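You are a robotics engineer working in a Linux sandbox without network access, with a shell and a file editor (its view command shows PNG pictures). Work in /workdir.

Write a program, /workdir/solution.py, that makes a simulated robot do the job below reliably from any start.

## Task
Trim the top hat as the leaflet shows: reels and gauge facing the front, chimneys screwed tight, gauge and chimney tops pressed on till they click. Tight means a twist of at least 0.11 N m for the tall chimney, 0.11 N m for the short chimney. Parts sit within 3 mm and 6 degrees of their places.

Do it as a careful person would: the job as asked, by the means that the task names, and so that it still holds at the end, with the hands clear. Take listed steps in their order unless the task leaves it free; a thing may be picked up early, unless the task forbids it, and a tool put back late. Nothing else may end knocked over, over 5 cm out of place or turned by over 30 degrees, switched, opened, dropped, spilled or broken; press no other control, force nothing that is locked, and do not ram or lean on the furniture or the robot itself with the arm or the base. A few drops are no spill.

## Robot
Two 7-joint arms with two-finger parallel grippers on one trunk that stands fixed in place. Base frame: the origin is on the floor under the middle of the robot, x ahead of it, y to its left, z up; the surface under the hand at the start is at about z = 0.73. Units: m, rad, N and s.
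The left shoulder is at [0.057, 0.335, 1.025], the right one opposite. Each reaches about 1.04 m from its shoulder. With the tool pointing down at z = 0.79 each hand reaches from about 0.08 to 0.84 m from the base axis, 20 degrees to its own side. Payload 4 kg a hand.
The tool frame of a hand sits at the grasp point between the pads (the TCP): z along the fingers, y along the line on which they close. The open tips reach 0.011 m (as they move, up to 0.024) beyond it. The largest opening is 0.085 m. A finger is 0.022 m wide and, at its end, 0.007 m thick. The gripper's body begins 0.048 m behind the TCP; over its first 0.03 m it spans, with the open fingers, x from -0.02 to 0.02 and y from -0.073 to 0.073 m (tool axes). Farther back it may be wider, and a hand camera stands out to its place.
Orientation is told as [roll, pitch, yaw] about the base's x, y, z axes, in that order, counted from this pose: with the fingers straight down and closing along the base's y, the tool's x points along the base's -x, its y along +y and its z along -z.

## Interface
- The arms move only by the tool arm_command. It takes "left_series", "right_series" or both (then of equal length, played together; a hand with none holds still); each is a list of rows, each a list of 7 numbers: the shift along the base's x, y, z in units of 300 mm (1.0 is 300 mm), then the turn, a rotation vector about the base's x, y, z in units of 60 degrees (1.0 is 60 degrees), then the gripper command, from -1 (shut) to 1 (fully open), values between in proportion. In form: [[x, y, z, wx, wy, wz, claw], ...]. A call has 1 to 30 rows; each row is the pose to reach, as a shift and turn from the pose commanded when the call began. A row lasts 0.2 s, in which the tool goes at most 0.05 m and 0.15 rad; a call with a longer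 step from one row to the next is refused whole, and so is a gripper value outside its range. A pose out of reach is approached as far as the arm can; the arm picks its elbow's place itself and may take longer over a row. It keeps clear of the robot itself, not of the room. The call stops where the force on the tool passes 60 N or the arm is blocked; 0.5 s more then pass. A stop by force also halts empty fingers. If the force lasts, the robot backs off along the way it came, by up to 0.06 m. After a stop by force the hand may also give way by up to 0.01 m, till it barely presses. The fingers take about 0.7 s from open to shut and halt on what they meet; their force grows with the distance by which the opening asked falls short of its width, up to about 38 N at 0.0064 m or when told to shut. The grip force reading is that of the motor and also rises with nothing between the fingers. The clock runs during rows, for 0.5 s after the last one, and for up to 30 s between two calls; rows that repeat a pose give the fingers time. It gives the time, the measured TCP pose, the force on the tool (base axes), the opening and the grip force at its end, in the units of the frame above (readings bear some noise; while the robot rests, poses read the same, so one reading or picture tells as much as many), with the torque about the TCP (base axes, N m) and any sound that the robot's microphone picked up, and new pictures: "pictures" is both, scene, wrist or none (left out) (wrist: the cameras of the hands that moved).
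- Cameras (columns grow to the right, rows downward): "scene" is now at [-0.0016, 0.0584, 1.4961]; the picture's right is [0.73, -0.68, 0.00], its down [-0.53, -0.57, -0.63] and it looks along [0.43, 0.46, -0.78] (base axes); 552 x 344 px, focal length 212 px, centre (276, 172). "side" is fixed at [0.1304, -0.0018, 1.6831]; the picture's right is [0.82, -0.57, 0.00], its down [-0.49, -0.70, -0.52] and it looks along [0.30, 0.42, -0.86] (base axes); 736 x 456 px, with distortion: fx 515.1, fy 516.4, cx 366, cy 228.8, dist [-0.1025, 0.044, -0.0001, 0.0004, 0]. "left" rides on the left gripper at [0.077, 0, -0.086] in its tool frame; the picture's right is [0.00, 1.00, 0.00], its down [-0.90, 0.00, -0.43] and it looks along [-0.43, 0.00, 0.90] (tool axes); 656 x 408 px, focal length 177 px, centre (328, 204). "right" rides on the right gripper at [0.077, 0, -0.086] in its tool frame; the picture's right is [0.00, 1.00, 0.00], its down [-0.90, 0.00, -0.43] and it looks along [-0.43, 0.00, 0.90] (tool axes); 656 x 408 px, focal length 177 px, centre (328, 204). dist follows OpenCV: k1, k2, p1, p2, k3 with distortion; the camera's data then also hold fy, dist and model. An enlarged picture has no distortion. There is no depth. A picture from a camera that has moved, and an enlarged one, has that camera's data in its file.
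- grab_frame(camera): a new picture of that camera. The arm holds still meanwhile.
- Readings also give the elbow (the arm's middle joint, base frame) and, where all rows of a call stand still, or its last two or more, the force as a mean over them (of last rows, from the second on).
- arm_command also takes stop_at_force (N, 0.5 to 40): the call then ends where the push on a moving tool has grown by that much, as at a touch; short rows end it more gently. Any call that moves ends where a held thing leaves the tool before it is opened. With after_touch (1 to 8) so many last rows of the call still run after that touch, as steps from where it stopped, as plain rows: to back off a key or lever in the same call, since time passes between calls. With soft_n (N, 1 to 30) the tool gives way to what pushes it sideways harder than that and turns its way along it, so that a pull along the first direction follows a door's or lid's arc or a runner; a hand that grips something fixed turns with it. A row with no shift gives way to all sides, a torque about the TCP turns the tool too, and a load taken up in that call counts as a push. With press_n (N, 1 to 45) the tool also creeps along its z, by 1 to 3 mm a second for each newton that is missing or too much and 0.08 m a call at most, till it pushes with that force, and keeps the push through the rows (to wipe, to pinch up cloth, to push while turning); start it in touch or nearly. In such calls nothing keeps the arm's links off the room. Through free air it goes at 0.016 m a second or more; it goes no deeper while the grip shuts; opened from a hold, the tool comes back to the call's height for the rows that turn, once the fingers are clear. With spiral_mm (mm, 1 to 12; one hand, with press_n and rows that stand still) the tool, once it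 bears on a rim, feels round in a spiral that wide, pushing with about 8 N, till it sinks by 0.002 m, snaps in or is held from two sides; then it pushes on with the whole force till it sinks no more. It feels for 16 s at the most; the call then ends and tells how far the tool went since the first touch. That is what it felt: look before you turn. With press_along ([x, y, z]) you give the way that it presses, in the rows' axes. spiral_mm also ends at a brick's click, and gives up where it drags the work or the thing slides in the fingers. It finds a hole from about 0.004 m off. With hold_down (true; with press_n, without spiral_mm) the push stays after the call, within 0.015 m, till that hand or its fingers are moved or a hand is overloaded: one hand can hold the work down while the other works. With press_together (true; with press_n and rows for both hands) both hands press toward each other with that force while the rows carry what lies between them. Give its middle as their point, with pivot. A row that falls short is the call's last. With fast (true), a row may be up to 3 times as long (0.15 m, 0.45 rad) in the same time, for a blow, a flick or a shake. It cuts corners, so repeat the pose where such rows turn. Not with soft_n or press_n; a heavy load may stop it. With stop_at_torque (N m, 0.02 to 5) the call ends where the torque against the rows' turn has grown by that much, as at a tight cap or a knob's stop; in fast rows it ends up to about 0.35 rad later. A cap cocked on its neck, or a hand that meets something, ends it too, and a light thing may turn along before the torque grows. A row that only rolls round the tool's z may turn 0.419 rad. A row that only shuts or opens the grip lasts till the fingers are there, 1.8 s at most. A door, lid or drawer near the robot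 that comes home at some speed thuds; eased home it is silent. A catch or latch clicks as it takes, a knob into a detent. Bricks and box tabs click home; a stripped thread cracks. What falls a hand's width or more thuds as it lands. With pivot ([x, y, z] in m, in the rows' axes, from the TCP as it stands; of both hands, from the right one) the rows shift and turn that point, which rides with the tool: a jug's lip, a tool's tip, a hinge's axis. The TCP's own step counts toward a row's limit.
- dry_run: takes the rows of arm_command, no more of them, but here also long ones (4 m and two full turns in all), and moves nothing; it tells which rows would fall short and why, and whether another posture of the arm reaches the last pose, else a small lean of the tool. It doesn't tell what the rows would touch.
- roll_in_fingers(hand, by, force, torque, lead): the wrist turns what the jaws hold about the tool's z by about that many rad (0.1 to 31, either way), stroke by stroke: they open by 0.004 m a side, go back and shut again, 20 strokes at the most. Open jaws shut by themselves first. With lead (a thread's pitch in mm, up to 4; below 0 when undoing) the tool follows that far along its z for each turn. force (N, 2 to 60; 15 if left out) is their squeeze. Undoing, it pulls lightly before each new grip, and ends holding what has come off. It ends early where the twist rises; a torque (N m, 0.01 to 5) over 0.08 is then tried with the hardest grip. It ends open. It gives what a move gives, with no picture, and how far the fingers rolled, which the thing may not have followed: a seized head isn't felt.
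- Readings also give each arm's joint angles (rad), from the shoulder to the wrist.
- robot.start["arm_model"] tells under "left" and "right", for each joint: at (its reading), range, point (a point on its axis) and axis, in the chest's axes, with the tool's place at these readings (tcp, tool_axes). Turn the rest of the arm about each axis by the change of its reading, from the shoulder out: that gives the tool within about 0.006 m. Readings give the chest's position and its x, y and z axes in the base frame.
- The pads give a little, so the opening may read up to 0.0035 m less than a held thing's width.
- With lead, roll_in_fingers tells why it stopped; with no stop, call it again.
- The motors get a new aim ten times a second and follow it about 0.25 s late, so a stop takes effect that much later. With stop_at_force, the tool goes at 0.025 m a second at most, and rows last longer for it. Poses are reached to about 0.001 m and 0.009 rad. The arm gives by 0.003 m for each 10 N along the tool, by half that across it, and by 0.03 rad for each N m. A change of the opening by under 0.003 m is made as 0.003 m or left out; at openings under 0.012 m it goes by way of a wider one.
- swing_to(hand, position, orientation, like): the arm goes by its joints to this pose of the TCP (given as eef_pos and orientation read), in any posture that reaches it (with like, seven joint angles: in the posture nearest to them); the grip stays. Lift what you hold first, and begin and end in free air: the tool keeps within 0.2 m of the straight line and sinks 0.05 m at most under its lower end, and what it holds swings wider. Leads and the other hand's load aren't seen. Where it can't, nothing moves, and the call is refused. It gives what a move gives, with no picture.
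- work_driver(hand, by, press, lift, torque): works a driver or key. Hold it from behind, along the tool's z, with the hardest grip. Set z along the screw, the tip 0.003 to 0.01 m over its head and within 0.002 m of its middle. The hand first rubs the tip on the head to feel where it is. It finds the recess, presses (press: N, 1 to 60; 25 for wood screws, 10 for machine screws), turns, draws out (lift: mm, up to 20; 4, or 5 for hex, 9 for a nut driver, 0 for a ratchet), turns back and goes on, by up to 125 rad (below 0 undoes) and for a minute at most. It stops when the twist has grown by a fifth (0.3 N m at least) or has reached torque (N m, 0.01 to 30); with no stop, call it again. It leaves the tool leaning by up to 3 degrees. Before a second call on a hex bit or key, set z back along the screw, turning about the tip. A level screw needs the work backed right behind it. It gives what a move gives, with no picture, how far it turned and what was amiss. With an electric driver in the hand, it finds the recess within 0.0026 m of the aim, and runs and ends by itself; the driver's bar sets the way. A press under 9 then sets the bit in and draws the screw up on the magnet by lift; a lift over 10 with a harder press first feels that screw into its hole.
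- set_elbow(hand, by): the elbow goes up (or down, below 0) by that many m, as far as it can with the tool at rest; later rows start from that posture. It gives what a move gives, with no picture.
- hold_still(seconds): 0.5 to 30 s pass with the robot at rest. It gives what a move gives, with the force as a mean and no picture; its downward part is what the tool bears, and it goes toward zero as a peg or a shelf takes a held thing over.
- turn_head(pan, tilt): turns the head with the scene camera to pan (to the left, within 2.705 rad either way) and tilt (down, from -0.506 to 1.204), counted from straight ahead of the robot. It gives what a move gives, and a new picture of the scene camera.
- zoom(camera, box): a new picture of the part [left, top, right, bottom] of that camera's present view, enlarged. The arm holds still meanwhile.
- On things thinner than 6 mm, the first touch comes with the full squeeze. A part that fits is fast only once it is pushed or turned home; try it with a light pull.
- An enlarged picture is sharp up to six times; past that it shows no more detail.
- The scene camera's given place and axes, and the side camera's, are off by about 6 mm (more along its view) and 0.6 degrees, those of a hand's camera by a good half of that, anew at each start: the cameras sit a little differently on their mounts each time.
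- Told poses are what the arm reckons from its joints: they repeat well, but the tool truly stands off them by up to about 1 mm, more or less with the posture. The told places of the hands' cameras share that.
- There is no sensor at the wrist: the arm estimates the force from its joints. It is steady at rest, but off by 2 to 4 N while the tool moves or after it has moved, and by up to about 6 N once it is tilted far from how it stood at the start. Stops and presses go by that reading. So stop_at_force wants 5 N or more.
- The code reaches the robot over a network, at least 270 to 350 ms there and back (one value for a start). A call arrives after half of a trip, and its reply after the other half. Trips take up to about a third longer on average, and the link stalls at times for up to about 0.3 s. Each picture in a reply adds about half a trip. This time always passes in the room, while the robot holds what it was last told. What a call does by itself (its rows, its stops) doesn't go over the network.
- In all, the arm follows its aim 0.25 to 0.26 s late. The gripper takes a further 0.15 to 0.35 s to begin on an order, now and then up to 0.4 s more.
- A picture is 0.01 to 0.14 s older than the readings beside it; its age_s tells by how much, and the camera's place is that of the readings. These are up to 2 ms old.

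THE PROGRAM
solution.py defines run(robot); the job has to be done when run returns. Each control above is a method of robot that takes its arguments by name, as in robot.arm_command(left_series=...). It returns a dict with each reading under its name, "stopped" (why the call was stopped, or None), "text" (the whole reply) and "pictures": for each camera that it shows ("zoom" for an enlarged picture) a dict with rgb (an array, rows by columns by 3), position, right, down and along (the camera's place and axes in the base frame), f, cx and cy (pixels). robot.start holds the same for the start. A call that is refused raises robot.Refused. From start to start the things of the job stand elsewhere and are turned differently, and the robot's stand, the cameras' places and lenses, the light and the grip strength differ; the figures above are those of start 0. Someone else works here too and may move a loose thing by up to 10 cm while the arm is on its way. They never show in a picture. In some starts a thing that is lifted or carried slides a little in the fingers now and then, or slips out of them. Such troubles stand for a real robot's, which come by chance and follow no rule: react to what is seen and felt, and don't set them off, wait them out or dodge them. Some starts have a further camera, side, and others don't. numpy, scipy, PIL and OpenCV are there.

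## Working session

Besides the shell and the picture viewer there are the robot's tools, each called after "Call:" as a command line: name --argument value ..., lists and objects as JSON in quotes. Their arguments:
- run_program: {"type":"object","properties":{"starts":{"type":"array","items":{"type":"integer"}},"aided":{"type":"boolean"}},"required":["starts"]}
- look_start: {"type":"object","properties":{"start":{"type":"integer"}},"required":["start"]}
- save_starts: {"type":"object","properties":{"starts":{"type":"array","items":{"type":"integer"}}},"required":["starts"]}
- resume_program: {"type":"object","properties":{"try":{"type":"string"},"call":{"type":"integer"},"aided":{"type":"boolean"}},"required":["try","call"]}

Start 0 reads:
time: 0.0
left_eef_pos: [0.3259, 0.5036, 1.0959]
left_orientation: [0.0, 0.0, 0.0]
left_wrist_force: [0.0, 0.0, 0.0]
left_moment: [0.0, 0.0, 0.0]
left_gripper_width: 0.0852
left_finger_force: 0.0
left_joint angles: [-0.499, 0.01, 0.086, 1.688, -0.002, 1.442, -2.557]
left_elbow: [0.0621, 0.3371, 1.446]
right_eef_pos: [0.4551, 0.0669, 1.0674]
right_orientation: [0.0, 0.0, 0.0]
right_wrist_force: [0.0, 0.0, 0.0]
right_moment: [0.0, 0.0, 0.0]
right_gripper_width: 0.0852
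right_finger_force: 0.1
right_joint angles: [0.805, 0.623, 0.045, 0.913, -0.026, 1.606, 2.372]
right_elbow: [0.234, -0.156, 1.3661]
chest position: [0.0, 0.0, 1.0249]
chest axes: [[1.0, 0.0, 0.0], [0.0, 1.0, 0.0], [0.0, 0.0, 1.0]]
head pan, tilt: [0.822, 0.888]
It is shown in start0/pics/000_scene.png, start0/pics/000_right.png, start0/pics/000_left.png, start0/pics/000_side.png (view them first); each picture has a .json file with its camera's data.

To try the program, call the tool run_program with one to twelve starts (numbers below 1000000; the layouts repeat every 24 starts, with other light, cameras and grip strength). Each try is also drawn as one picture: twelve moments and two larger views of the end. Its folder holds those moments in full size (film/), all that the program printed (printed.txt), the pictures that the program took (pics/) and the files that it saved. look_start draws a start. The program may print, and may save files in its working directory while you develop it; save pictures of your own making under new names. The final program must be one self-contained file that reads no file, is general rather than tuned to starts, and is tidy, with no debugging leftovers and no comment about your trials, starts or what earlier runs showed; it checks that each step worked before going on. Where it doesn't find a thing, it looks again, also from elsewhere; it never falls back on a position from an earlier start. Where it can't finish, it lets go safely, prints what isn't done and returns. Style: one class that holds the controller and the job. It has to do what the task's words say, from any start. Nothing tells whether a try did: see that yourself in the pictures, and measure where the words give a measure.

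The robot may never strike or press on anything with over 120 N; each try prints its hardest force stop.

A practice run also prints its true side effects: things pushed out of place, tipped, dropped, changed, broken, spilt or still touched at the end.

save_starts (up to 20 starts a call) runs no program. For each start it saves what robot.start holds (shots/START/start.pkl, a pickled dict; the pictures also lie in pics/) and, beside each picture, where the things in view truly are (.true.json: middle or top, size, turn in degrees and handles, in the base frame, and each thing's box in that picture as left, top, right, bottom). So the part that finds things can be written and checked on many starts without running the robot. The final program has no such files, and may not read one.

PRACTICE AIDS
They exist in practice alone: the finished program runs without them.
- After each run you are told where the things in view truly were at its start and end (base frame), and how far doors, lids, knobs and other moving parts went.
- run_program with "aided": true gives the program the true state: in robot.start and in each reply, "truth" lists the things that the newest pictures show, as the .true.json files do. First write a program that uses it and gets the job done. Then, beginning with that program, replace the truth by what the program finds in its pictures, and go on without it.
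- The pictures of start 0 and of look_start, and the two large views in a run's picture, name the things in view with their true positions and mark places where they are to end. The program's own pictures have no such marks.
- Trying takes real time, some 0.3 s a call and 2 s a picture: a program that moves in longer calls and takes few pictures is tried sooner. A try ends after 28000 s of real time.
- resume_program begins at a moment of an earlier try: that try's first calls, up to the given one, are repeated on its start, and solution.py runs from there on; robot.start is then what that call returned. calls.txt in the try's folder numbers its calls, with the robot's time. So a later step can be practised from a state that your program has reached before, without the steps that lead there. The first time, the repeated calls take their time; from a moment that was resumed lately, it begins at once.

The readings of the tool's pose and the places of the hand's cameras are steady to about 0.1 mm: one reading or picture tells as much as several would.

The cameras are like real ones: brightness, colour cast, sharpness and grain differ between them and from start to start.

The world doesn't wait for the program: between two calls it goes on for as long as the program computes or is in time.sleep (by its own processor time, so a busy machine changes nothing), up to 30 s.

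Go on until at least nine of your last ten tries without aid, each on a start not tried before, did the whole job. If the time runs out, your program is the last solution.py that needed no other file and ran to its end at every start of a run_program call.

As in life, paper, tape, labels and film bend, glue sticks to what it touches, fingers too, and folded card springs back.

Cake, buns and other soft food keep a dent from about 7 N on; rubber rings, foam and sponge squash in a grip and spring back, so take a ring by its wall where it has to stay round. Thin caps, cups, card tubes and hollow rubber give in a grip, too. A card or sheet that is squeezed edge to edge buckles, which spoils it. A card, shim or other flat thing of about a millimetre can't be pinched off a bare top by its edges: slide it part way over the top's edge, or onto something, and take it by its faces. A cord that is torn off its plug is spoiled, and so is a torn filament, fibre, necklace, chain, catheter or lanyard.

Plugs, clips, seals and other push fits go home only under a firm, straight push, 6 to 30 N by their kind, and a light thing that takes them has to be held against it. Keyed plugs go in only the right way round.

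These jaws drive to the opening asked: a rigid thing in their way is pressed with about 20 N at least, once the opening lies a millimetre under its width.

```bash
cd /workdir; ls -laR . | head -60; nproc; free -g; python3 -c "import numpy, scipy, cv2, PIL; print(numpy.__version__, scipy.__version__, cv2.__version__, PIL.__version__)"; python3 --version
```

```text
.:
total 16
drwxr-xr-x  4 agent agent 4096 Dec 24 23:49 .
drwxr-xr-x 22 root  root  4096 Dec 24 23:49 ..
drwxr-xr-x  2 agent agent 4096 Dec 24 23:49 pics
drwxr-xr-x  3 agent agent 4096 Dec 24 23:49 start0

./pics:
total 8
drwxr-xr-x 2 agent agent 4096 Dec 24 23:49 .
drwxr-xr-x 4 agent agent 4096 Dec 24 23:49 ..

./start0:
total 12
drwxr-xr-x 3 agent agent 4096 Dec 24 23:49 .
drwxr-xr-x 4 agent agent 4096 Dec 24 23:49 ..
drwxr-xr-x 2 agent agent 4096 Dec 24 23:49 pics

./start0/pics:
total 1644
drwxr-xr-x 2 agent agent   4096 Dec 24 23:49 .
drwxr-xr-x 3 agent agent   4096 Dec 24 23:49 ..
-rw-r--r-- 1 agent agent    196 Jan  1  1970 000_left.json
-rw-r--r-- 1 agent agent 422090 Jan  1  1970 000_left.png
-rw-r--r-- 1 agent agent    191 Jan  1  1970 000_right.json
-rw-r--r-- 1 agent agent 384152 Jan  1  1970 000_right.png
-rw-r--r-- 1 agent agent    198 Jan  1  1970 000_scene.json
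-rw-r--r-- 1 agent agent 284267 Jan  1  1970 000_scene.png
-rw-r--r-- 1 agent agent    277 Jan  1  1970 000_side.json
-rw-r--r-- 1 agent agent 558437 Jan  1  1970 000_side.png
2
               total        used        free      shared  buff/cache   available
Mem:               3           0           3           0           0           3
Swap:              0           0           0
2.3.5 1.16.1 4.12.0 12.3.0
Python 3.13.15
```

View /workdir/start0/pics/000_scene.png

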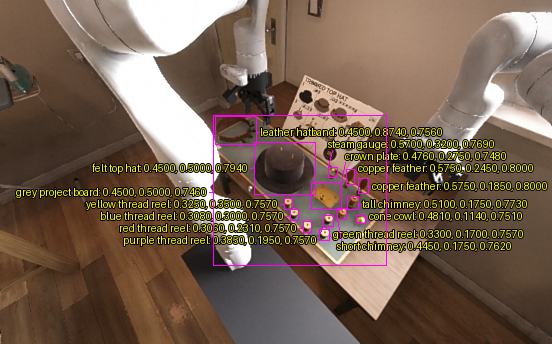

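View /workdir/start0/pics/000_side.png

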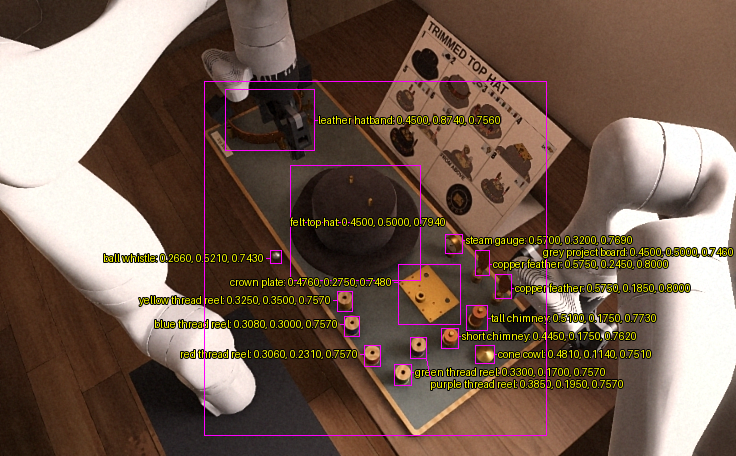

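View /workdir/start0/pics/000_left.png

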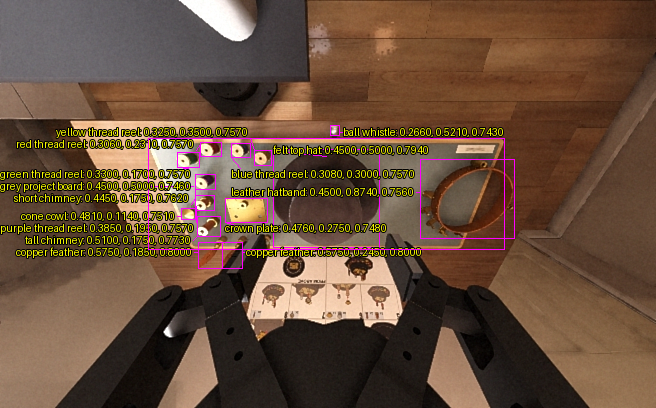

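View /workdir/start0/pics/000_right.png

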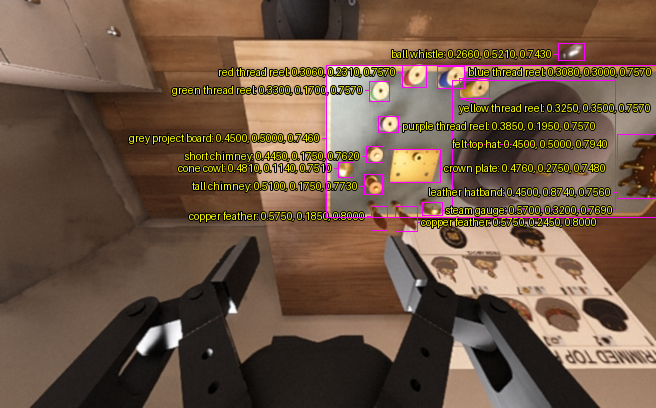

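Call:
save_starts --starts '[0,1,2,3,4,5,6,7,8,9,10,11]'

```text
shots/0: start.pkl, pics/000_scene.true.json, pics/000_right.true.json, pics/000_left.true.json, pics/000_side.true.json
shots/1: start.pkl, pics/000_scene.true.json, pics/000_right.true.json, pics/000_left.true.json, pics/000_side.true.json
shots/2: start.pkl, pics/000_scene.true.json, pics/000_right.true.json, pics/000_left.true.json, pics/000_side.true.json
shots/3: start.pkl, pics/000_scene.true.json, pics/000_right.true.json, pics/000_left.true.json, pics/000_side.true.json
shots/4: start.pkl, pics/000_scene.true.json, pics/000_right.true.json, pics/000_left.true.json, pics/000_side.true.json
shots/5: start.pkl, pics/000_scene.true.json, pics/000_right.true.json, pics/000_left.true.json, pics/000_side.true.json
shots/6: start.pkl, pics/000_scene.true.json, pics/000_right.true.json, pics/000_left.true.json, pics/000_side.true.json
shots/7: start.pkl, pics/000_scene.true.json, pics/000_right.true.json, pics/000_left.true.json, pics/000_side.true.json
shots/8: start.pkl, pics/000_scene.true.json, pics/000_right.true.json, pics/000_left.true.json, pics/000_side.true.json
shots/9: start.pkl, pics/000_scene.true.json, pics/000_right.true.json, pics/000_left.true.json, pics/000_side.true.json
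shots/10: start.pkl, pics/000_scene.true.json, pics/000_right.true.json, pics/000_left.true.json, pics/000_side.true.json
shots/11: start.pkl, pics/000_scene.true.json, pics/000_right.true.json, pics/000_left.true.json, pics/000_side.true.json
```

```bash
cd /workdir; cat start0/pics/*.json; echo; ls -R shots | head -40; cat shots/0/pics/000_side.true.json
```

```text
{"position": [0.2501, 0.503, 1.1805], "right": [-0.0001, 1.0, -0.0002], "down": [0.9022, 0.0002, 0.4315], "along": [0.4315, -0.0002, -0.9022], "f": 176.8, "cx": 328.0, "cy": 204.0, "age_s": 0.033}{"position": [0.3783, 0.0669, 1.1543], "right": [-0.0006, 1.0, -0.0009], "down": [0.9028, 0.001, 0.43], "along": [0.43, -0.0006, -0.9028], "f": 176.8, "cx": 328.0, "cy": 204.0, "age_s": 0.04}{"position": [-0.0016, 0.0584, 1.4961], "right": [0.732, -0.6813, 0.0], "down": [-0.5291, -0.5684, -0.6301], "along": [0.4293, 0.4612, -0.7766], "f": 211.8, "cx": 276.0, "cy": 172.0, "age_s": 0.046}{"position": [0.1304, -0.0018, 1.6831], "right": [0.8205, -0.5716, 0.0], "down": [-0.4895, -0.7026, -0.5164], "along": [0.2952, 0.4237, -0.8563], "f": 515.1, "cx": 366.0, "cy": 228.8, "fy": 516.4, "dist": [-0.1025, 0.044, -0.0001, 0.0004, 0], "model": "radial", "age_s": 0.041}
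shots:
0
1
10
11
2
3
4
5
6
7
8
9

shots/0:
pics
start.pkl

shots/0/pics:
000_left.json
000_left.png
000_left.true.json
000_right.json
000_right.png
000_right.true.json
000_scene.json
000_scene.png
000_scene.true.json
000_side.json
000_side.png
000_side.true.json

shots/1:
pics
start.pkl

shots/1/pics:
000_left.json
000_left.png
000_left.true.json
{"time_s": 0.0, "things": [{"name": "felt top hat", "centre": [0.45, 0.5, 0.794], "size": [0.28, 0.28, 0.11], "yaw": -90.0, "tilt": 0, "foot_top_z": [0.739, 0.849], "box": [290, 165, 420, 280]}, {"name": "leather hatband", "centre": [0.45, 0.874, 0.756], "size": [0.197, 0.215, 0.034], "yaw": 45.0, "tilt": 0, "foot_top_z": [0.739, 0.773], "box": [225, 89, 314, 150]}, {"name": "red thread reel", "centre": [0.306, 0.231, 0.757], "size": [0.027, 0.028, 0.036], "yaw": -172.0, "tilt": 0, "foot_top_z": [0.739, 0.775], "box": [364, 345, 380, 366]}, {"name": "yellow thread reel", "centre": [0.325, 0.35, 0.757], "size": [0.027, 0.028, 0.036], "yaw": -90.0, "tilt": 0, "foot_top_z": [0.739, 0.775], "box": [337, 291, 352, 311]}, {"name": "green thread reel", "centre": [0.33, 0.17, 0.757], "size": [0.027, 0.028, 0.036], "yaw": -90.0, "tilt": 0, "foot_top_z": [0.739, 0.775], "box": [394, 364, 411, 385]}, {"name": "blue thread reel", "centre": [0.308, 0.3, 0.757], "size": [0.027, 0.028, 0.036], "yaw": -67.0, "tilt": 0, "foot_top_z": [0.739, 0.775], "box": [344, 316, 359, 336]}, {"name": "purple thread reel", "centre": [0.385, 0.195, 0.757], "size": [0.027, 0.028, 0.036], "yaw": -90.0, "tilt": 0, "foot_top_z": [0.739, 0.775], "box": [410, 337, 426, 358]}, {"name": "copper feather", "centre": [0.575, 0.245, 0.8], "size": [0.026, 0.014, 0.122], "yaw": -90.0, "tilt": 0, "foot_top_z": [0.739, 0.861], "box": [475, 250, 489, 275]}, {"name": "copper feather",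 "centre": [0.575, 0.185, 0.8], "size": [0.026, 0.014, 0.122], "yaw": -90.0, "tilt": 0, "foot_top_z": [0.739, 0.861], "box": [495, 274, 511, 298]}, {"name": "crown plate", "centre": [0.476, 0.275, 0.748], "size": [0.104, 0.076, 0.019], "yaw": -90.0, "tilt": 0, "foot_top_z": [0.739, 0.758], "box": [398, 264, 460, 324]}, {"name": "tall chimney", "centre": [0.51, 0.175, 0.773], "size": [0.027, 0.028, 0.068], "yaw": -90.0, "tilt": 0, "foot_top_z": [0.739, 0.807], "box": [466, 305, 487, 330]}, {"name": "cone cowl", "centre": [0.481, 0.114, 0.751], "size": [0.034, 0.034, 0.024], "yaw": -6.0, "tilt": 0, "foot_top_z": [0.739, 0.763], "box": [475, 345, 494, 363]}, {"name": "short chimney", "centre": [0.445, 0.175, 0.762], "size": [0.027, 0.028, 0.046], "yaw": -90.0, "tilt": 0, "foot_top_z": [0.739, 0.785], "box": [441, 328, 458, 348]}, {"name": "ball whistle", "centre": [0.266, 0.521, 0.743], "size": [0.022, 0.022, 0.026], "yaw": -118.0, "tilt": 0, "foot_top_z": [0.73, 0.756], "box": [270, 250, 281, 263]}, {"name": "steam gauge", "centre": [0.57, 0.32, 0.769], "size": [0.038, 0.014, 0.06], "yaw": -90.0, "tilt": 0, "foot_top_z": [0.739, 0.799], "box": [445, 234, 462, 253]}, {"name": "grey project board", "centre": [0.45, 0.5, 0.746], "size": [0.86, 0.33, 0.033], "yaw": -90.0, "tilt": 0, "foot_top_z": [0.73, 0.763], "box": [204, 81, 546, 435]}]}
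```

```bash
cd /workdir; python3 -c "
import pickle,json
d=pickle.load(open('shots/0/start.pkl','rb'))
for k,v in d.items():
    if k=='pictures':
        for c,p in v.items(): print(c,{a:(b.shape if a=='rgb' else b) for a,b in p.items()})
    else: print(k,repr(v))
for s in range(12):
    d=pickle.load(open(f'shots/{s}/start.pkl','rb'))
    print(s, list(d['pictures']), d['left_eef_pos'], d['right_eef_pos'], d['chest position'], d['head pan, tilt'])
    seen={}
    import glob
    for f in glob.glob(f'shots/{s}/pics/*.true.json'):
        for t in json.load(open(f))['things']:
            seen[(t['name'],tuple(t['centre']))]=t
    for k,t in sorted(seen.items()): print('   ',t['name'],t['centre'],t['size'],t['yaw'],t['tilt'])
" | head -150
```

```text
stopped None
text 'time: 0.0\nleft_eef_pos: [0.3259, 0.5036, 1.0959]\nleft_orientation: [0.0, 0.0, 0.0]\nleft_wrist_force: [0.0, 0.0, 0.0]\nleft_moment: [0.0, 0.0, 0.0]\nleft_gripper_width: 0.0852\nleft_finger_force: 0.0\nleft_joint angles: [-0.499, 0.01, 0.086, 1.688, -0.002, 1.442, -2.557]\nleft_elbow: [0.0621, 0.3371, 1.446]\nright_eef_pos: [0.4551, 0.0669, 1.0674]\nright_orientation: [0.0, 0.0, 0.0]\nright_wrist_force: [0.0, 0.0, 0.0]\nright_moment: [0.0, 0.0, 0.0]\nright_gripper_width: 0.0852\nright_finger_force: 0.1\nright_joint angles: [0.805, 0.623, 0.045, 0.913, -0.026, 1.606, 2.372]\nright_elbow: [0.234, -0.156, 1.3661]\nchest position: [0.0, 0.0, 1.0249]\nchest axes: [[1.0, 0.0, 0.0], [0.0, 1.0, 0.0], [0.0, 0.0, 1.0]]\nhead pan, tilt: [0.822, 0.888]'
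time 0.0
left_eef_pos [0.3259, 0.5036, 1.0959]
left_orientation [0.0, 0.0, 0.0]
left_wrist_force [0.0, 0.0, 0.0]
left_moment [0.0, 0.0, 0.0]
left_gripper_width 0.0852
left_finger_force 0.0
left_joint angles [-0.499, 0.01, 0.086, 1.688, -0.002, 1.442, -2.557]
left_elbow [0.0621, 0.3371, 1.446]
right_eef_pos [0.4551, 0.0669, 1.0674]
right_orientation [0.0, 0.0, 0.0]
right_wrist_force [0.0, 0.0, 0.0]
right_moment [0.0, 0.0, 0.0]
right_gripper_width 0.0852
right_finger_force 0.1
right_joint angles [0.805, 0.623, 0.045, 0.913, -0.026, 1.606, 2.372]
right_elbow [0.234, -0.156, 1.3661]
chest position [0.0, 0.0, 1.0249]
chest axes [[1.0, 0.0, 0.0], [0.0, 1.0, 0.0], [0.0, 0.0, 1.0]]
head pan, tilt [0.822, 0.888]
scene {'position': array([-0.0016,  0.0584,  1.4961]), 'right': array([ 0.732 , -0.6813,  0.    ]), 'down': array([-0.5291, -0.5684, -0.6301]), 'along': array([ 0.4293,  0.4612, -0.7766]), 'f': 211.8, 'cx': 276.0, 'cy': 172.0, 'age_s': 0.046, 'rgb': (344, 552, 3)}
right {'position': array([0.3783, 0.0669, 1.1543]), 'right': array([-6.e-04,  1.e+00, -9.e-04]), 'down': array([0.9028, 0.001 , 0.43  ]), 'along': array([ 4.300e-01, -6.000e-04, -9.028e-01]), 'f': 176.8, 'cx': 328.0, 'cy': 204.0, 'age_s': 0.04, 'rgb': (408, 656, 3)}
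left {'position': array([0.2501, 0.503 , 1.1805]), 'right': array([-1.e-04,  1.e+00, -2.e-04]), 'down': array([9.022e-01, 2.000e-04, 4.315e-01]), 'along': array([ 4.315e-01, -2.000e-04, -9.022e-01]), 'f': 176.8, 'cx': 328.0, 'cy': 204.0, 'age_s': 0.033, 'rgb': (408, 656, 3)}
side {'position': array([ 0.1304, -0.0018,  1.6831]), 'right': array([ 0.8205, -0.5716,  0.    ]), 'down': array([-0.4895, -0.7026, -0.5164]), 'along': array([ 0.2952,  0.4237, -0.8563]), 'f': 515.1, 'cx': 366.0, 'cy': 228.8, 'fy': 516.4, 'dist': array([-1.025e-01,  4.400e-02, -1.000e-04,  4.000e-04,  0.000e+00]), 'model': 'radial', 'age_s': 0.041, 'rgb': (456, 736, 3)}
arm_model {'left': {'at': [-0.49951, 0.01082, 0.08482, 1.68808, -0.00087, 1.44182, -2.55656], 'range': [[-3.05433, 3.05433], [-2.19911, 2.19911], [-3.05433, 3.05433], [0.03491, 2.53073], [-3.05433, 3.05433], [-2.04204, 2.04204], [-3.05433, 3.05433]], 'point': [[0.06, 0.33, -0.1284], [0.0574, 0.3347, 0.0], [0.0564, 0.3414, 0.2104], [0.0619, 0.3372, 0.4207], [0.2378, 0.4459, 0.3941], [0.3256, 0.5037, 0.3806], [0.3258, 0.5037, 0.2131]], 'axis': [[0.0, 0.0, -1.0], [-0.479, 0.8778, 0.0], [0.0095, 0.0052, 0.9999], [-0.5516, 0.8341, 0.0009], [0.8272, 0.5471, -0.1278], [-0.5517, 0.8341, 0.0], [0.0008, 0.0005, -1.0]], 'slides': [False, False, False, False, False, False, False], 'tcp': [0.3259, 0.5037, 0.0711], 'tool_axes': [[-1.0, 0.0007, -0.0008], [0.0007, 1.0, 0.0005], [0.0008, 0.0005, -1.0]]}, 'right': {'at': [0.80512, 0.62343, 0.0452, 0.91281, -0.0267, 1.6064, 2.37225], 'range': [[-3.05433, 3.05433], [-2.19911, 2.19911], [-3.05433, 3.05433], [0.03491, 2.53073], [-3.05433, 3.05433], [-2.04204, 2.04204], [-3.05433, 3.05433]], 'point': [[0.06, -0.33, -0.1284], [0.0639, -0.3337, 0.0], [0.1536, -0.2496, 0.1708], [0.2343, -0.1565, 0.3415], [0.3795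, -0.007, 0.3486], [0.4555, 0.0667, 0.3523], [0.4552, 0.0668, 0.1848]], 'axis': [[0.0, 0.0, 1.0], [-0.7209, 0.6931, 0.0], [-0.4046, -0.4208, -0.8119], [-0.6946, 0.7189, -0.0264], [-0.718, -0.6951, -0.035], [-0.6956, 0.7185, 0.0003], [0.0007, 0.0002, 1.0]], 'slides': [False, False, False, False, False, False, False], 'tcp': [0.4551, 0.0668, 0.0428], 'tool_axes': [[-1.0, 0.0002, 0.0007], [0.0002, 1.0, -0.0002], [-0.0007, -0.0002, -1.0]]}}
0 ['scene', 'right', 'left', 'side'] [0.3259, 0.5036, 1.0959] [0.4551, 0.0669, 1.0674] [0.0, 0.0, 1.0249] [0.822, 0.888]
    ball whistle [0.266, 0.521, 0.743] [0.022, 0.022, 0.026] -118.0 0
    blue thread reel [0.308, 0.3, 0.757] [0.027, 0.028, 0.036] -67.0 0
    cone cowl [0.481, 0.114, 0.751] [0.034, 0.034, 0.024] -6.0 0
    copper feather [0.575, 0.185, 0.8] [0.026, 0.014, 0.122] -90.0 0
    copper feather [0.575, 0.245, 0.8] [0.026, 0.014, 0.122] -90.0 0
    crown plate [0.476, 0.275, 0.748] [0.104, 0.076, 0.019] -90.0 0
    felt top hat [0.45, 0.5, 0.794] [0.28, 0.28, 0.11] -90.0 0
    green thread reel [0.33, 0.17, 0.757] [0.027, 0.028, 0.036] -90.0 0
    grey project board [0.45, 0.5, 0.746] [0.86, 0.33, 0.033] -90.0 0
    leather hatband [0.45, 0.874, 0.756] [0.197, 0.215, 0.034] 45.0 0
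    purple thread reel [0.385, 0.195, 0.757] [0.027, 0.028, 0.036] -90.0 0
    red thread reel [0.306, 0.231, 0.757] [0.027, 0.028, 0.036] -172.0 0
    short chimney [0.445, 0.175, 0.762] [0.027, 0.028, 0.046] -90.0 0
    steam gauge [0.57, 0.32, 0.769] [0.038, 0.014, 0.06] -90.0 0
    tall chimney [0.51, 0.175, 0.773] [0.027, 0.028, 0.068] -90.0 0
    yellow thread reel [0.325, 0.35, 0.757] [0.027, 0.028, 0.036] -90.0 0
1 ['scene', 'right', 'left', 'side'] [0.4121, 0.4729, 1.0917] [0.4508, 0.0904, 1.0546] [0.0001, -0.0001, 1.0249] [0.754, 0.998]
    ball whistle [0.439, 0.148, 0.752] [0.022, 0.022, 0.026] -165.0 0
    blue thread reel [0.306, 0.335, 0.757] [0.027, 0.028, 0.036] -90.0 0
    cone cowl [0.376, 0.151, 0.751] [0.034, 0.034, 0.024] -67.0 0
    copper feather [0.556, 0.231, 0.8] [0.026, 0.014, 0.122] -90.0 0
    copper feather [0.556, 0.291, 0.8] [0.026, 0.014, 0.122] -90.0 0
    crown plate [0.456, 0.34, 0.748] [0.104, 0.076, 0.019] -4.0 0
    felt top hat [0.431, 0.545, 0.794] [0.28, 0.28, 0.11] -90.0 0
    green thread reel [0.311, 0.215, 0.757] [0.027, 0.028, 0.036] -90.0 0
    grey project board [0.431, 0.545, 0.746] [0.86, 0.33, 0.033] -90.0 0
    leather hatband [0.437, 0.915, 0.756] [0.197, 0.215, 0.034] -33.0 0
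    purple thread reel [0.366, 0.24, 0.757] [0.027, 0.028, 0.036] -90.0 0
    red thread reel [0.292, 0.268, 0.757] [0.027, 0.028, 0.036] -25.0 0
    short chimney [0.438, 0.213, 0.752] [0.027, 0.028, 0.046] -130.0 91
    steam gauge [0.551, 0.366, 0.769] [0.038, 0.014, 0.06] -90.0 0
    tall chimney [0.491, 0.22, 0.773] [0.027, 0.028, 0.068] -90.0 0
    yellow thread reel [0.306, 0.395, 0.757] [0.027, 0.028, 0.036] -90.0 0
2 ['scene', 'right', 'left', 'side'] [0.4133, 0.2017, 1.1133] [0.4341, -0.1515, 1.0807] [-0.0001, 0.0, 1.0247] [-0.04, 0.929]
    ball whistle [0.444, 0.078, 0.743] [0.022, 0.022, 0.026] -68.0 0
    blue thread reel [0.506, 0.046, 0.757] [0.027, 0.028, 0.036] -135.0 0
    cone cowl [0.428, -0.121, 0.751] [0.034, 0.034, 0.024] -159.0 0
    copper feather [0.608, -0.205, 0.8] [0.026, 0.014, 0.122] -135.0 0
    copper feather [0.651, -0.163, 0.8] [0.026, 0.014, 0.122] -135.0 0
    crown plate [0.602, -0.072, 0.748] [0.104, 0.076, 0.019] -135.0 0
    felt top hat [0.742, 0.106, 0.794] [0.28, 0.28, 0.11] -135.0 0
    green thread reel [0.424, -0.043, 0.757] [0.027, 0.028, 0.036] -135.0 0
    leather hatband [0.957, 0.319, 0.756] [0.197, 0.215, 0.034] -81.0 0
    purple thread reel [0.483, -0.076, 0.757] [0.027, 0.028, 0.036] 142.0 0
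    red thread reel [0.459, -0.006, 0.757] [0.027, 0.028, 0.036] 82.0 0
    short chimney [0.509, -0.12, 0.762] [0.027, 0.028, 0.046] -135.0 0
    steam gauge [0.7, -0.106, 0.769] [0.038, 0.014, 0.06] -135.0 0
    tall chimney [0.555, -0.166, 0.773] [0.027, 0.028, 0.068] -135.0 0
    yellow thread reel [0.548, 0.088, 0.757] [0.027, 0.028, 0.036] -135.0 0
3 ['scene', 'right', 'left', 'side'] [0.3736, 0.0389, 1.058] [0.4603, -0.4261, 1.0389] [-0.0, -0.0001, 1.0249] [-0.312, 0.888]
    ball whistle [0.373, -0.256, 0.752] [0.022, 0.022, 0.026] -35.0 0
    blue thread reel [0.493, -0.085, 0.757] [0.027, 0.028, 0.036] -135.0 0
    cone cowl [0.693, -0.451, 0.742] [0.034, 0.034, 0.024] -76.0 0
    copper feather [0.594, -0.337, 0.8] [0.026, 0.014, 0.122] -135.0 0
    copper feather [0.637, -0.295, 0.8] [0.026, 0.014, 0.122] -135.0 0
    crown plate [0.433, -0.338, 0.748] [0.104, 0.076, 0.019] 168.0 0
    felt top hat [0.731, -0.027, 0.794] [0.28, 0.28, 0.11] -135.0 0
    green thread reel [0.411, -0.173, 0.757] [0.027, 0.028, 0.036] -135.0 0
    leather hatband [1.027, 0.182, 0.756] [0.197, 0.215, 0.034] 24.0 0
    purple thread reel [0.475, -0.181, 0.757] [0.027, 0.028, 0.036] -104.0 0
    red thread reel [0.45, -0.127, 0.757] [0.027, 0.028, 0.036] -135.0 0
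    short chimney [0.496, -0.252, 0.762] [0.027, 0.028, 0.046] -135.0 0
    steam gauge [0.687, -0.239, 0.769] [0.038, 0.014, 0.06] -135.0 0
    tall chimney [0.541, -0.298, 0.773] [0.027, 0.028, 0.068] -135.0 0
    yellow thread reel [0.536, -0.043, 0.757] [0.027, 0.028, 0.036] -135.0 0
4 ['scene', 'right', 'left', 'side'] [0.482, 0.252, 1.0627] [0.4797, -0.2556, 1.052] [0.0, -0.0001, 1.0248] [0.073, 0.878]
    ball whistle [0.499, -0.126, 0.752] [0.022, 0.022, 0.026] -136.0 0
    blue thread reel [0.552, 0.03, 0.757] [0.027, 0.028, 0.036] -135.0 0
    cone cowl [0.504, -0.209, 0.751] [0.034, 0.034, 0.024] -16.0 0
    copper feather [0.656, -0.221, 0.8] [0.026, 0.014, 0.122] -135.0 0
    copper feather [0.698, -0.178, 0.8] [0.026, 0.014, 0.122] -135.0 0
    crown plate [0.649, -0.087, 0.748] [0.104, 0.076, 0.019] -135.0 0
    felt top hat [0.788, 0.091, 0.794] [0.28, 0.28, 0.11] -135.0 0
    green thread reel [0.486, -0.06, 0.757] [0.027, 0.028, 0.036] -125.0 0
    leather hatband [1.019, 0.316, 0.756] [0.197, 0.215, 0.034] -16.0 0
    purple thread reel [0.522, -0.089, 0.757] [0.027, 0.028, 0.036] 52.0 0
    red thread reel [0.51, -0.013, 0.757] [0.027, 0.028, 0.036] -135.0 0
    short chimney [0.557, -0.137, 0.762] [0.027, 0.028, 0.046] -135.0 0
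    steam gauge [0.748, -0.121, 0.769] [0.038, 0.014, 0.06] -135.0 0
    tall chimney [0.603, -0.182, 0.773] [0.027, 0.028, 0.068] -135.0 0
    yellow thread reel [0.594, 0.072, 0.757] [0.027, 0.028, 0.036] -135.0 0
5 ['scene', 'right', 'left', 'side'] [0.4493, 0.0966, 1.116] [0.4861, -0.243, 1.0304] [-0.0001, -0.0002, 1.0247] [-0.098, 0.906]
    ball whistle [0.606, -0.083, 0.752] [0.022, 0.022, 0.026] 75.0 0
    blue thread reel [0.512, -0.001, 0.757] [0.027, 0.028, 0.036] -136.0 0
    cone cowl [0.434, -0.199, 0.751] [0.034, 0.034, 0.024] -43.0 0
    copper feather [0.611, -0.254, 0.8] [0.026, 0.014, 0.122] -136.0 0
    copper feather [0.654, -0.212, 0.8] [0.026, 0.014, 0.122] -136.0 0
    crown plate [0.661, -0.329, 0.745] [0.104, 0.076, 0.019] -79.0 5
    felt top hat [0.75, 0.055, 0.794] [0.28, 0.28, 0.11] -136.0 0
    green thread reel [0.43, -0.088, 0.757] [0.027, 0.028, 0.036] -136.0 0
    leather hatband [0.988, 0.269, 0.756] [0.197, 0.215, 0.034] -48.0 0
    purple thread reel [0.486, -0.11, 0.757] [0.027, 0.028, 0.036] -136.0 0
    red thread reel [0.469, -0.043, 0.757] [0.027, 0.028, 0.036] -136.0 0
    short chimney [0.513, -0.167, 0.762] [0.027, 0.028, 0.046] -136.0 0
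    steam gauge [0.704, -0.156, 0.769] [0.038, 0.014, 0.06] -136.0 0
    tall chimney [0.559, -0.214, 0.773] [0.027, 0.028, 0.068] -136.0 0
    yellow thread reel [0.555, 0.041, 0.757] [0.027, 0.028, 0.036] -136.0 0
6 ['scene', 'right', 'left', 'side'] [0.4121, 0.5515, 1.1213] [0.3753, 0.0247, 1.0122] [-0.0001, 0.0, 1.0247] [0.646, 0.984]
    ball whistle [0.261, 0.235, 0.743] [0.022, 0.022, 0.026] 4.0 0
    blue thread reel [0.325, 0.29, 0.757] [0.027, 0.028, 0.036] -90.0 0
    cone cowl [0.265, 0.148, 0.744] [0.034, 0.034, 0.024] -86.0 58
    copper feather [0.575, 0.185, 0.8] [0.026, 0.014, 0.122] -90.0 0
    copper feather [0.575, 0.245, 0.8] [0.026, 0.014, 0.122] -90.0 0
    crown plate [0.476, 0.275, 0.748] [0.104, 0.076, 0.019] -90.0 0
    felt top hat [0.45, 0.5, 0.794] [0.28, 0.28, 0.11] -90.0 0
    green thread reel [0.33, 0.17, 0.757] [0.027, 0.028, 0.036] -90.0 0
    grey project board [0.45, 0.5, 0.746] [0.86, 0.33, 0.033] -90.0 0
    leather hatband [0.431, 0.821, 0.756] [0.197, 0.215, 0.034] -156.0 0
    purple thread reel [0.385, 0.195, 0.757] [0.027, 0.028, 0.036] -90.0 0
    red thread reel [0.325, 0.23, 0.757] [0.027, 0.028, 0.036] -90.0 0
    short chimney [0.445, 0.175, 0.762] [0.027, 0.028, 0.046] -90.0 0
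    steam gauge [0.57, 0.32, 0.769] [0.038, 0.014, 0.06] -90.0 0
    tall chimney [0.51, 0.175, 0.773] [0.027, 0.028, 0.068] -90.0 0
    yellow thread reel [0.325, 0.35, 0.757] [0.027, 0.028, 0.036] -90.0 0
7 ['scene', 'right', 'left', 'side'] [0.4203, 0.4658, 1.1008] [0.375, 0.0324, 1.0217] [0.0, 0.0001, 1.0247] [0.738, 0.967]
    ball whistle [0.598, 0.21, 0.743] [0.022, 0.022, 0.026] -106.0 0
    blue thread reel [0.275, 0.34, 0.757] [0.027, 0.028, 0.036] -90.0 0
    cone cowl [0.222, 0.29, 0.742] [0.034, 0.034, 0.024] 104.0 0
    copper feather [0.525, 0.235, 0.8] [0.026, 0.014, 0.122] -90.0 0
    copper feather [0.525, 0.295, 0.8] [0.026, 0.014, 0.122] -90.0 0
    crown plate [0.459, 0.136, 0.748] [0.104, 0.076, 0.019] -158.0 0
    felt top hat [0.4, 0.55, 0.794] [0.28, 0.28, 0.11] -90.0 0Exception ignored on flushing sys.stdout:
BrokenPipeError: [Errno 32] Broken pipe
```

```bash
cd /workdir; cat > solution.py <<'EOF'
import numpy as np
from PIL import Image
def run(robot):
    def z(cam, box, name):
        r = robot.zoom(camera=cam, box=box)
        p = r['pictures']['zoom']
        print(name, p['rgb'].shape, {k: v for k, v in p.items() if k != 'rgb'})
        print(r['text'])
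    z('side', [360, 10, 580, 240], 'leaflet')
    z('side', [385, 20, 505, 130], 'leaflet')
    z('side', [450, 70, 570, 180], 'leaflet')
    z('side', [365, 90, 485, 200], 'leaflet')
    z('side', [420, 130, 540, 240], 'leaflet')
    z('left', [240, 240, 420, 350], 'leaflet')
    z('side', [380, 230, 530, 380], 'parts')
    z('side', [280, 150, 430, 290], 'hat')
    z('left', [410, 150, 530, 250], 'band')
EOF
```

```text
(no output)
```

Call:
run_program --starts '[0]' --aided true

```text
start 0: the program ran to its end; ended at 4 s after 9 calls; force stops 0; side effects: none; picture: runs/002_start0/film.png
truly, at the start (base frame, m): felt top hat middle [0.45, 0.5, 0.794], turned -90.0 degrees; leather hatband middle [0.45, 0.874, 0.756], turned 45.0 degrees; red thread reel middle [0.306, 0.231, 0.757], turned -172.0 degrees; yellow thread reel middle [0.325, 0.35, 0.757], turned -90.0 degrees; green thread reel middle [0.33, 0.17, 0.757], turned -90.0 degrees; blue thread reel middle [0.308, 0.3, 0.757], turned -67.0 degrees; purple thread reel middle [0.385, 0.195, 0.757], turned -90.0 degrees; copper feather middle [0.575, 0.245, 0.8], turned -90.0 degrees; copper feather middle [0.575, 0.185, 0.8], turned -90.0 degrees; crown plate middle [0.476, 0.275, 0.748], turned -90.0 degrees; tall chimney middle [0.51, 0.175, 0.773], turned -90.0 degrees; cone cowl middle [0.481, 0.114, 0.751], turned -6.0 degrees; short chimney middle [0.445, 0.175, 0.762], turned -90.0 degrees; ball whistle middle [0.266, 0.521, 0.743], turned -118.0 degrees; steam gauge middle [0.57, 0.32, 0.769], turned -90.0 degrees; grey project board middle [0.45, 0.5, 0.746], turned -90.0 degrees
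truly, at the end (base frame, m): felt top hat middle [0.45, 0.5, 0.794], turned -90.0 degrees; leather hatband middle [0.45, 0.874, 0.756], turned 45.0 degrees; red thread reel middle [0.306, 0.231, 0.757], turned -172.0 degrees; yellow thread reel middle [0.325, 0.35, 0.757], turned -90.0 degrees; green thread reel middle [0.33, 0.17, 0.757], turned -90.0 degrees; blue thread reel middle [0.308, 0.3, 0.757], turned -67.0 degrees; purple thread reel middle [0.385, 0.195, 0.757], turned -90.0 degrees; copper feather middle [0.575, 0.245, 0.8], turned -90.0 degrees; copper feather middle [0.575, 0.185, 0.8], turned -90.0 degrees; crown plate middle [0.476, 0.275, 0.748], turned -90.0 degrees; tall chimney middle [0.51, 0.175, 0.773], turned -90.0 degrees; cone cowl middle [0.481, 0.114, 0.751], turned -6.0 degrees; short chimney middle [0.445, 0.175, 0.762], turned -90.0 degrees; ball whistle middle [0.266, 0.521, 0.743], turned -118.0 degrees; steam gauge middle [0.57, 0.32, 0.769], turned -90.0 degrees; grey project board middle [0.45, 0.5, 0.746], turned -90.0 degrees
mes; it has an f, cx and cy of its own
leaflet (454, 736, 3) {'position': array([ 0.1304, -0.0018,  1.6831]), 'right': array([ 0.8205, -0.5716,  0.    ]), 'down': array([-0.4895, -0.7026, -0.5164]), 'along': array([ 0.2952,  0.4237, -0.8563]), 'f': 2052.2, 'cx': 46.9, 'cy': 848.4, 'age_s': 0.036}
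3.98 times; it has an f, cx and cy of its own
leaflet (454, 736, 3) {'position': array([ 0.1304, -0.0018,  1.6831]), 'right': array([ 0.8205, -0.5716,  0.    ]), 'down': array([-0.4895, -0.7026, -0.5164]), 'along': array([ 0.2952,  0.4237, -0.8563]), 'f': 2064.6, 'cx': -219.6, 'cy': 650.0, 'age_s': 0.024}
4.01 times; it has an f, cx and cy of its own
leaflet (454, 736, 3) {'position': array([ 0.1304, -0.0018,  1.6831]), 'right': array([ 0.8205, -0.5716,  0.    ]), 'down': array([-0.4895, -0.7026, -0.5164]), 'along': array([ 0.2952,  0.4237, -0.8563]), 'f': 2100.8, 'cx': 124.4, 'cy': 571.6, 'age_s': 0.049}
4.08 times; it has an f, cx and cy of its own
leaflet (454, 736, 3) {'position': array([ 0.1304, -0.0018,  1.6831]), 'right': array([ 0.8205, -0.5716,  0.    ]), 'down': array([-0.4895, -0.7026, -0.5164]), 'along': array([ 0.2952,  0.4237, -0.8563]), 'f': 2102.4, 'cx': -102.7, 'cy': 408.1, 'age_s': 0.051}
4.08 times; it has an f, cx and cy of its own
leaflet (408, 656, 3) {'position': array([0.2501, 0.503 , 1.1805]), 'right': array([-1.e-04,  1.e+00, -2.e-04]), 'down': array([9.021e-01, 2.000e-04, 4.315e-01]), 'along': array([ 4.315e-01, -2.000e-04, -9.021e-01]), 'f': 644.3, 'cx': 320.7, 'cy': -127.6, 'age_s': 0.05}
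3.64 times; it has an f, cx and cy of its own
parts (454, 736, 3) {'position': array([ 0.1304, -0.0018,  1.6831]), 'right': array([ 0.8205, -0.5716,  0.    ]), 'down': array([-0.4895, -0.7026, -0.5164]), 'along': array([ 0.2952,  0.4237, -0.8563]), 'f': 1535.8, 'cx': 98.1, 'cy': -3.6, 'age_s': 0.041}
2.98 times; it has an f, cx and cy of its own
hat (454, 736, 3) {'position': array([ 0.1304, -0.0018,  1.6831]), 'right': array([ 0.8205, -0.5716,  0.    ]), 'down': array([-0.4895, -0.7026, -0.5164]), 'along': array([ 0.2952,  0.4237, -0.8563]), 'f': 1667.9, 'cx': 404.0, 'cy': 255.7, 'age_s': 0.039}
3.24 times; it has an f, cx and cy of its own
band (408, 656, 3) {'position': array([0.2501, 0.503 , 1.1805]), 'right': array([-1.e-04,  1.e+00, -2.e-04]), 'down': array([9.022e-01, 3.000e-04, 4.315e-01]), 'along': array([ 4.315e-01, -2.000e-04, -9.022e-01]), 'f': 721.3, 'cx': -251.4, 'cy': 220.3, 'age_s': 0.036}
4.08 times; it has an f, cx and cy of its own
```

```bash
cd /workdir; ls -R runs/002_start0; cat runs/002_start0/calls.txt; cat runs/002_start0/printed.txt | head -30
```

```text
runs/002_start0:
calls.txt
film
film.png
pics
printed.txt
solution.py

runs/002_start0/film:
00_0s.png
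01_0s.png
02_0s.png
03_0s.png
04_0s.png
05_0s.png
06_4s.png
07_4s.png
08_4s.png
09_4s.png
10_4s.png
11_4s.png

runs/002_start0/pics:
000_left.json
000_left.png
000_right.json
000_right.png
000_scene.json
000_scene.png
000_side.json
000_side.png
001_zoom.json
001_zoom.png
002_zoom.json
002_zoom.png
003_zoom.json
003_zoom.png
004_zoom.json
004_zoom.png
005_zoom.json
005_zoom.png
006_zoom.json
006_zoom.png
007_zoom.json
007_zoom.png
008_zoom.json
008_zoom.png
009_zoom.json
009_zoom.png
1 0.2 s zoom
2 0.7 s zoom
3 1.2 s zoom
4 1.7 s zoom
5 2.1 s zoom
6 2.7 s zoom
7 3.1 s zoom
8 3.6 s zoom
9 4.0 s zoom
leaflet (454, 736, 3) {'position': array([ 0.1304, -0.0018,  1.6831]), 'right': array([ 0.8205, -0.5716,  0.    ]), 'down': array([-0.4895, -0.7026, -0.5164]), 'along': array([ 0.2952,  0.4237, -0.8563]), 'f': 988.6, 'cx': 161.7, 'cy': 432.5, 'age_s': 0.041}
1.92 times; it has an f, cx and cy of its own
leaflet (454, 736, 3) {'position': array([ 0.1304, -0.0018,  1.6831]), 'right': array([ 0.8205, -0.5716,  0.    ]), 'down': array([-0.4895, -0.7026, -0.5164]), 'along': array([ 0.2952,  0.4237, -0.8563]), 'f': 2052.2, 'cx': 46.9, 'cy': 848.4, 'age_s': 0.036}
3.98 times; it has an f, cx and cy of its own
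leaflet (454, 736, 3) {'position': array([ 0.1304, -0.0018,  1.6831]), 'right': array([ 0.8205, -0.5716,  0.    ]), 'down': array([-0.4895, -0.7026, -0.5164]), 'along': array([ 0.2952,  0.4237, -0.8563]), 'f': 2064.6, 'cx': -219.6, 'cy': 650.0, 'age_s': 0.024}
4.01 times; it has an f, cx and cy of its own
leaflet (454, 736, 3) {'position': array([ 0.1304, -0.0018,  1.6831]), 'right': array([ 0.8205, -0.5716,  0.    ]), 'down': array([-0.4895, -0.7026, -0.5164]), 'along': array([ 0.2952,  0.4237, -0.8563]), 'f': 2100.8, 'cx': 124.4, 'cy': 571.6, 'age_s': 0.049}
4.08 times; it has an f, cx and cy of its own
leaflet (454, 736, 3) {'position': array([ 0.1304, -0.0018,  1.6831]), 'right': array([ 0.8205, -0.5716,  0.    ]), 'down': array([-0.4895, -0.7026, -0.5164]), 'along': array([ 0.2952,  0.4237, -0.8563]), 'f': 2102.4, 'cx': -102.7, 'cy': 408.1, 'age_s': 0.051}
4.08 times; it has an f, cx and cy of its own
leaflet (408, 656, 3) {'position': array([0.2501, 0.503 , 1.1805]), 'right': array([-1.e-04,  1.e+00, -2.e-04]), 'down': array([9.021e-01, 2.000e-04, 4.315e-01]), 'along': array([ 4.315e-01, -2.000e-04, -9.021e-01]), 'f': 644.3, 'cx': 320.7, 'cy': -127.6, 'age_s': 0.05}
3.64 times; it has an f, cx and cy of its own
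parts (454, 736, 3) {'position': array([ 0.1304, -0.0018,  1.6831]), 'right': array([ 0.8205, -0.5716,  0.    ]), 'down': array([-0.4895, -0.7026, -0.5164]), 'along': array([ 0.2952,  0.4237, -0.8563]), 'f': 1535.8, 'cx': 98.1, 'cy': -3.6, 'age_s': 0.041}
2.98 times; it has an f, cx and cy of its own
hat (454, 736, 3) {'position': array([ 0.1304, -0.0018,  1.6831]), 'right': array([ 0.8205, -0.5716,  0.    ]), 'down': array([-0.4895, -0.7026, -0.5164]), 'along': array([ 0.2952,  0.4237, -0.8563]), 'f': 1667.9, 'cx': 404.0, 'cy': 255.7, 'age_s': 0.039}
3.24 times; it has an f, cx and cy of its own
band (408, 656, 3) {'position': array([0.2501, 0.503 , 1.1805]), 'right': array([-1.e-04,  1.e+00, -2.e-04]), 'down': array([9.022e-01, 3.000e-04, 4.315e-01]), 'along': array([ 4.315e-01, -2.000e-04, -9.022e-01]), 'f': 721.3, 'cx': -251.4, 'cy': 220.3, 'age_s': 0.036}
4.08 times; it has an f, cx and cy of its own
```

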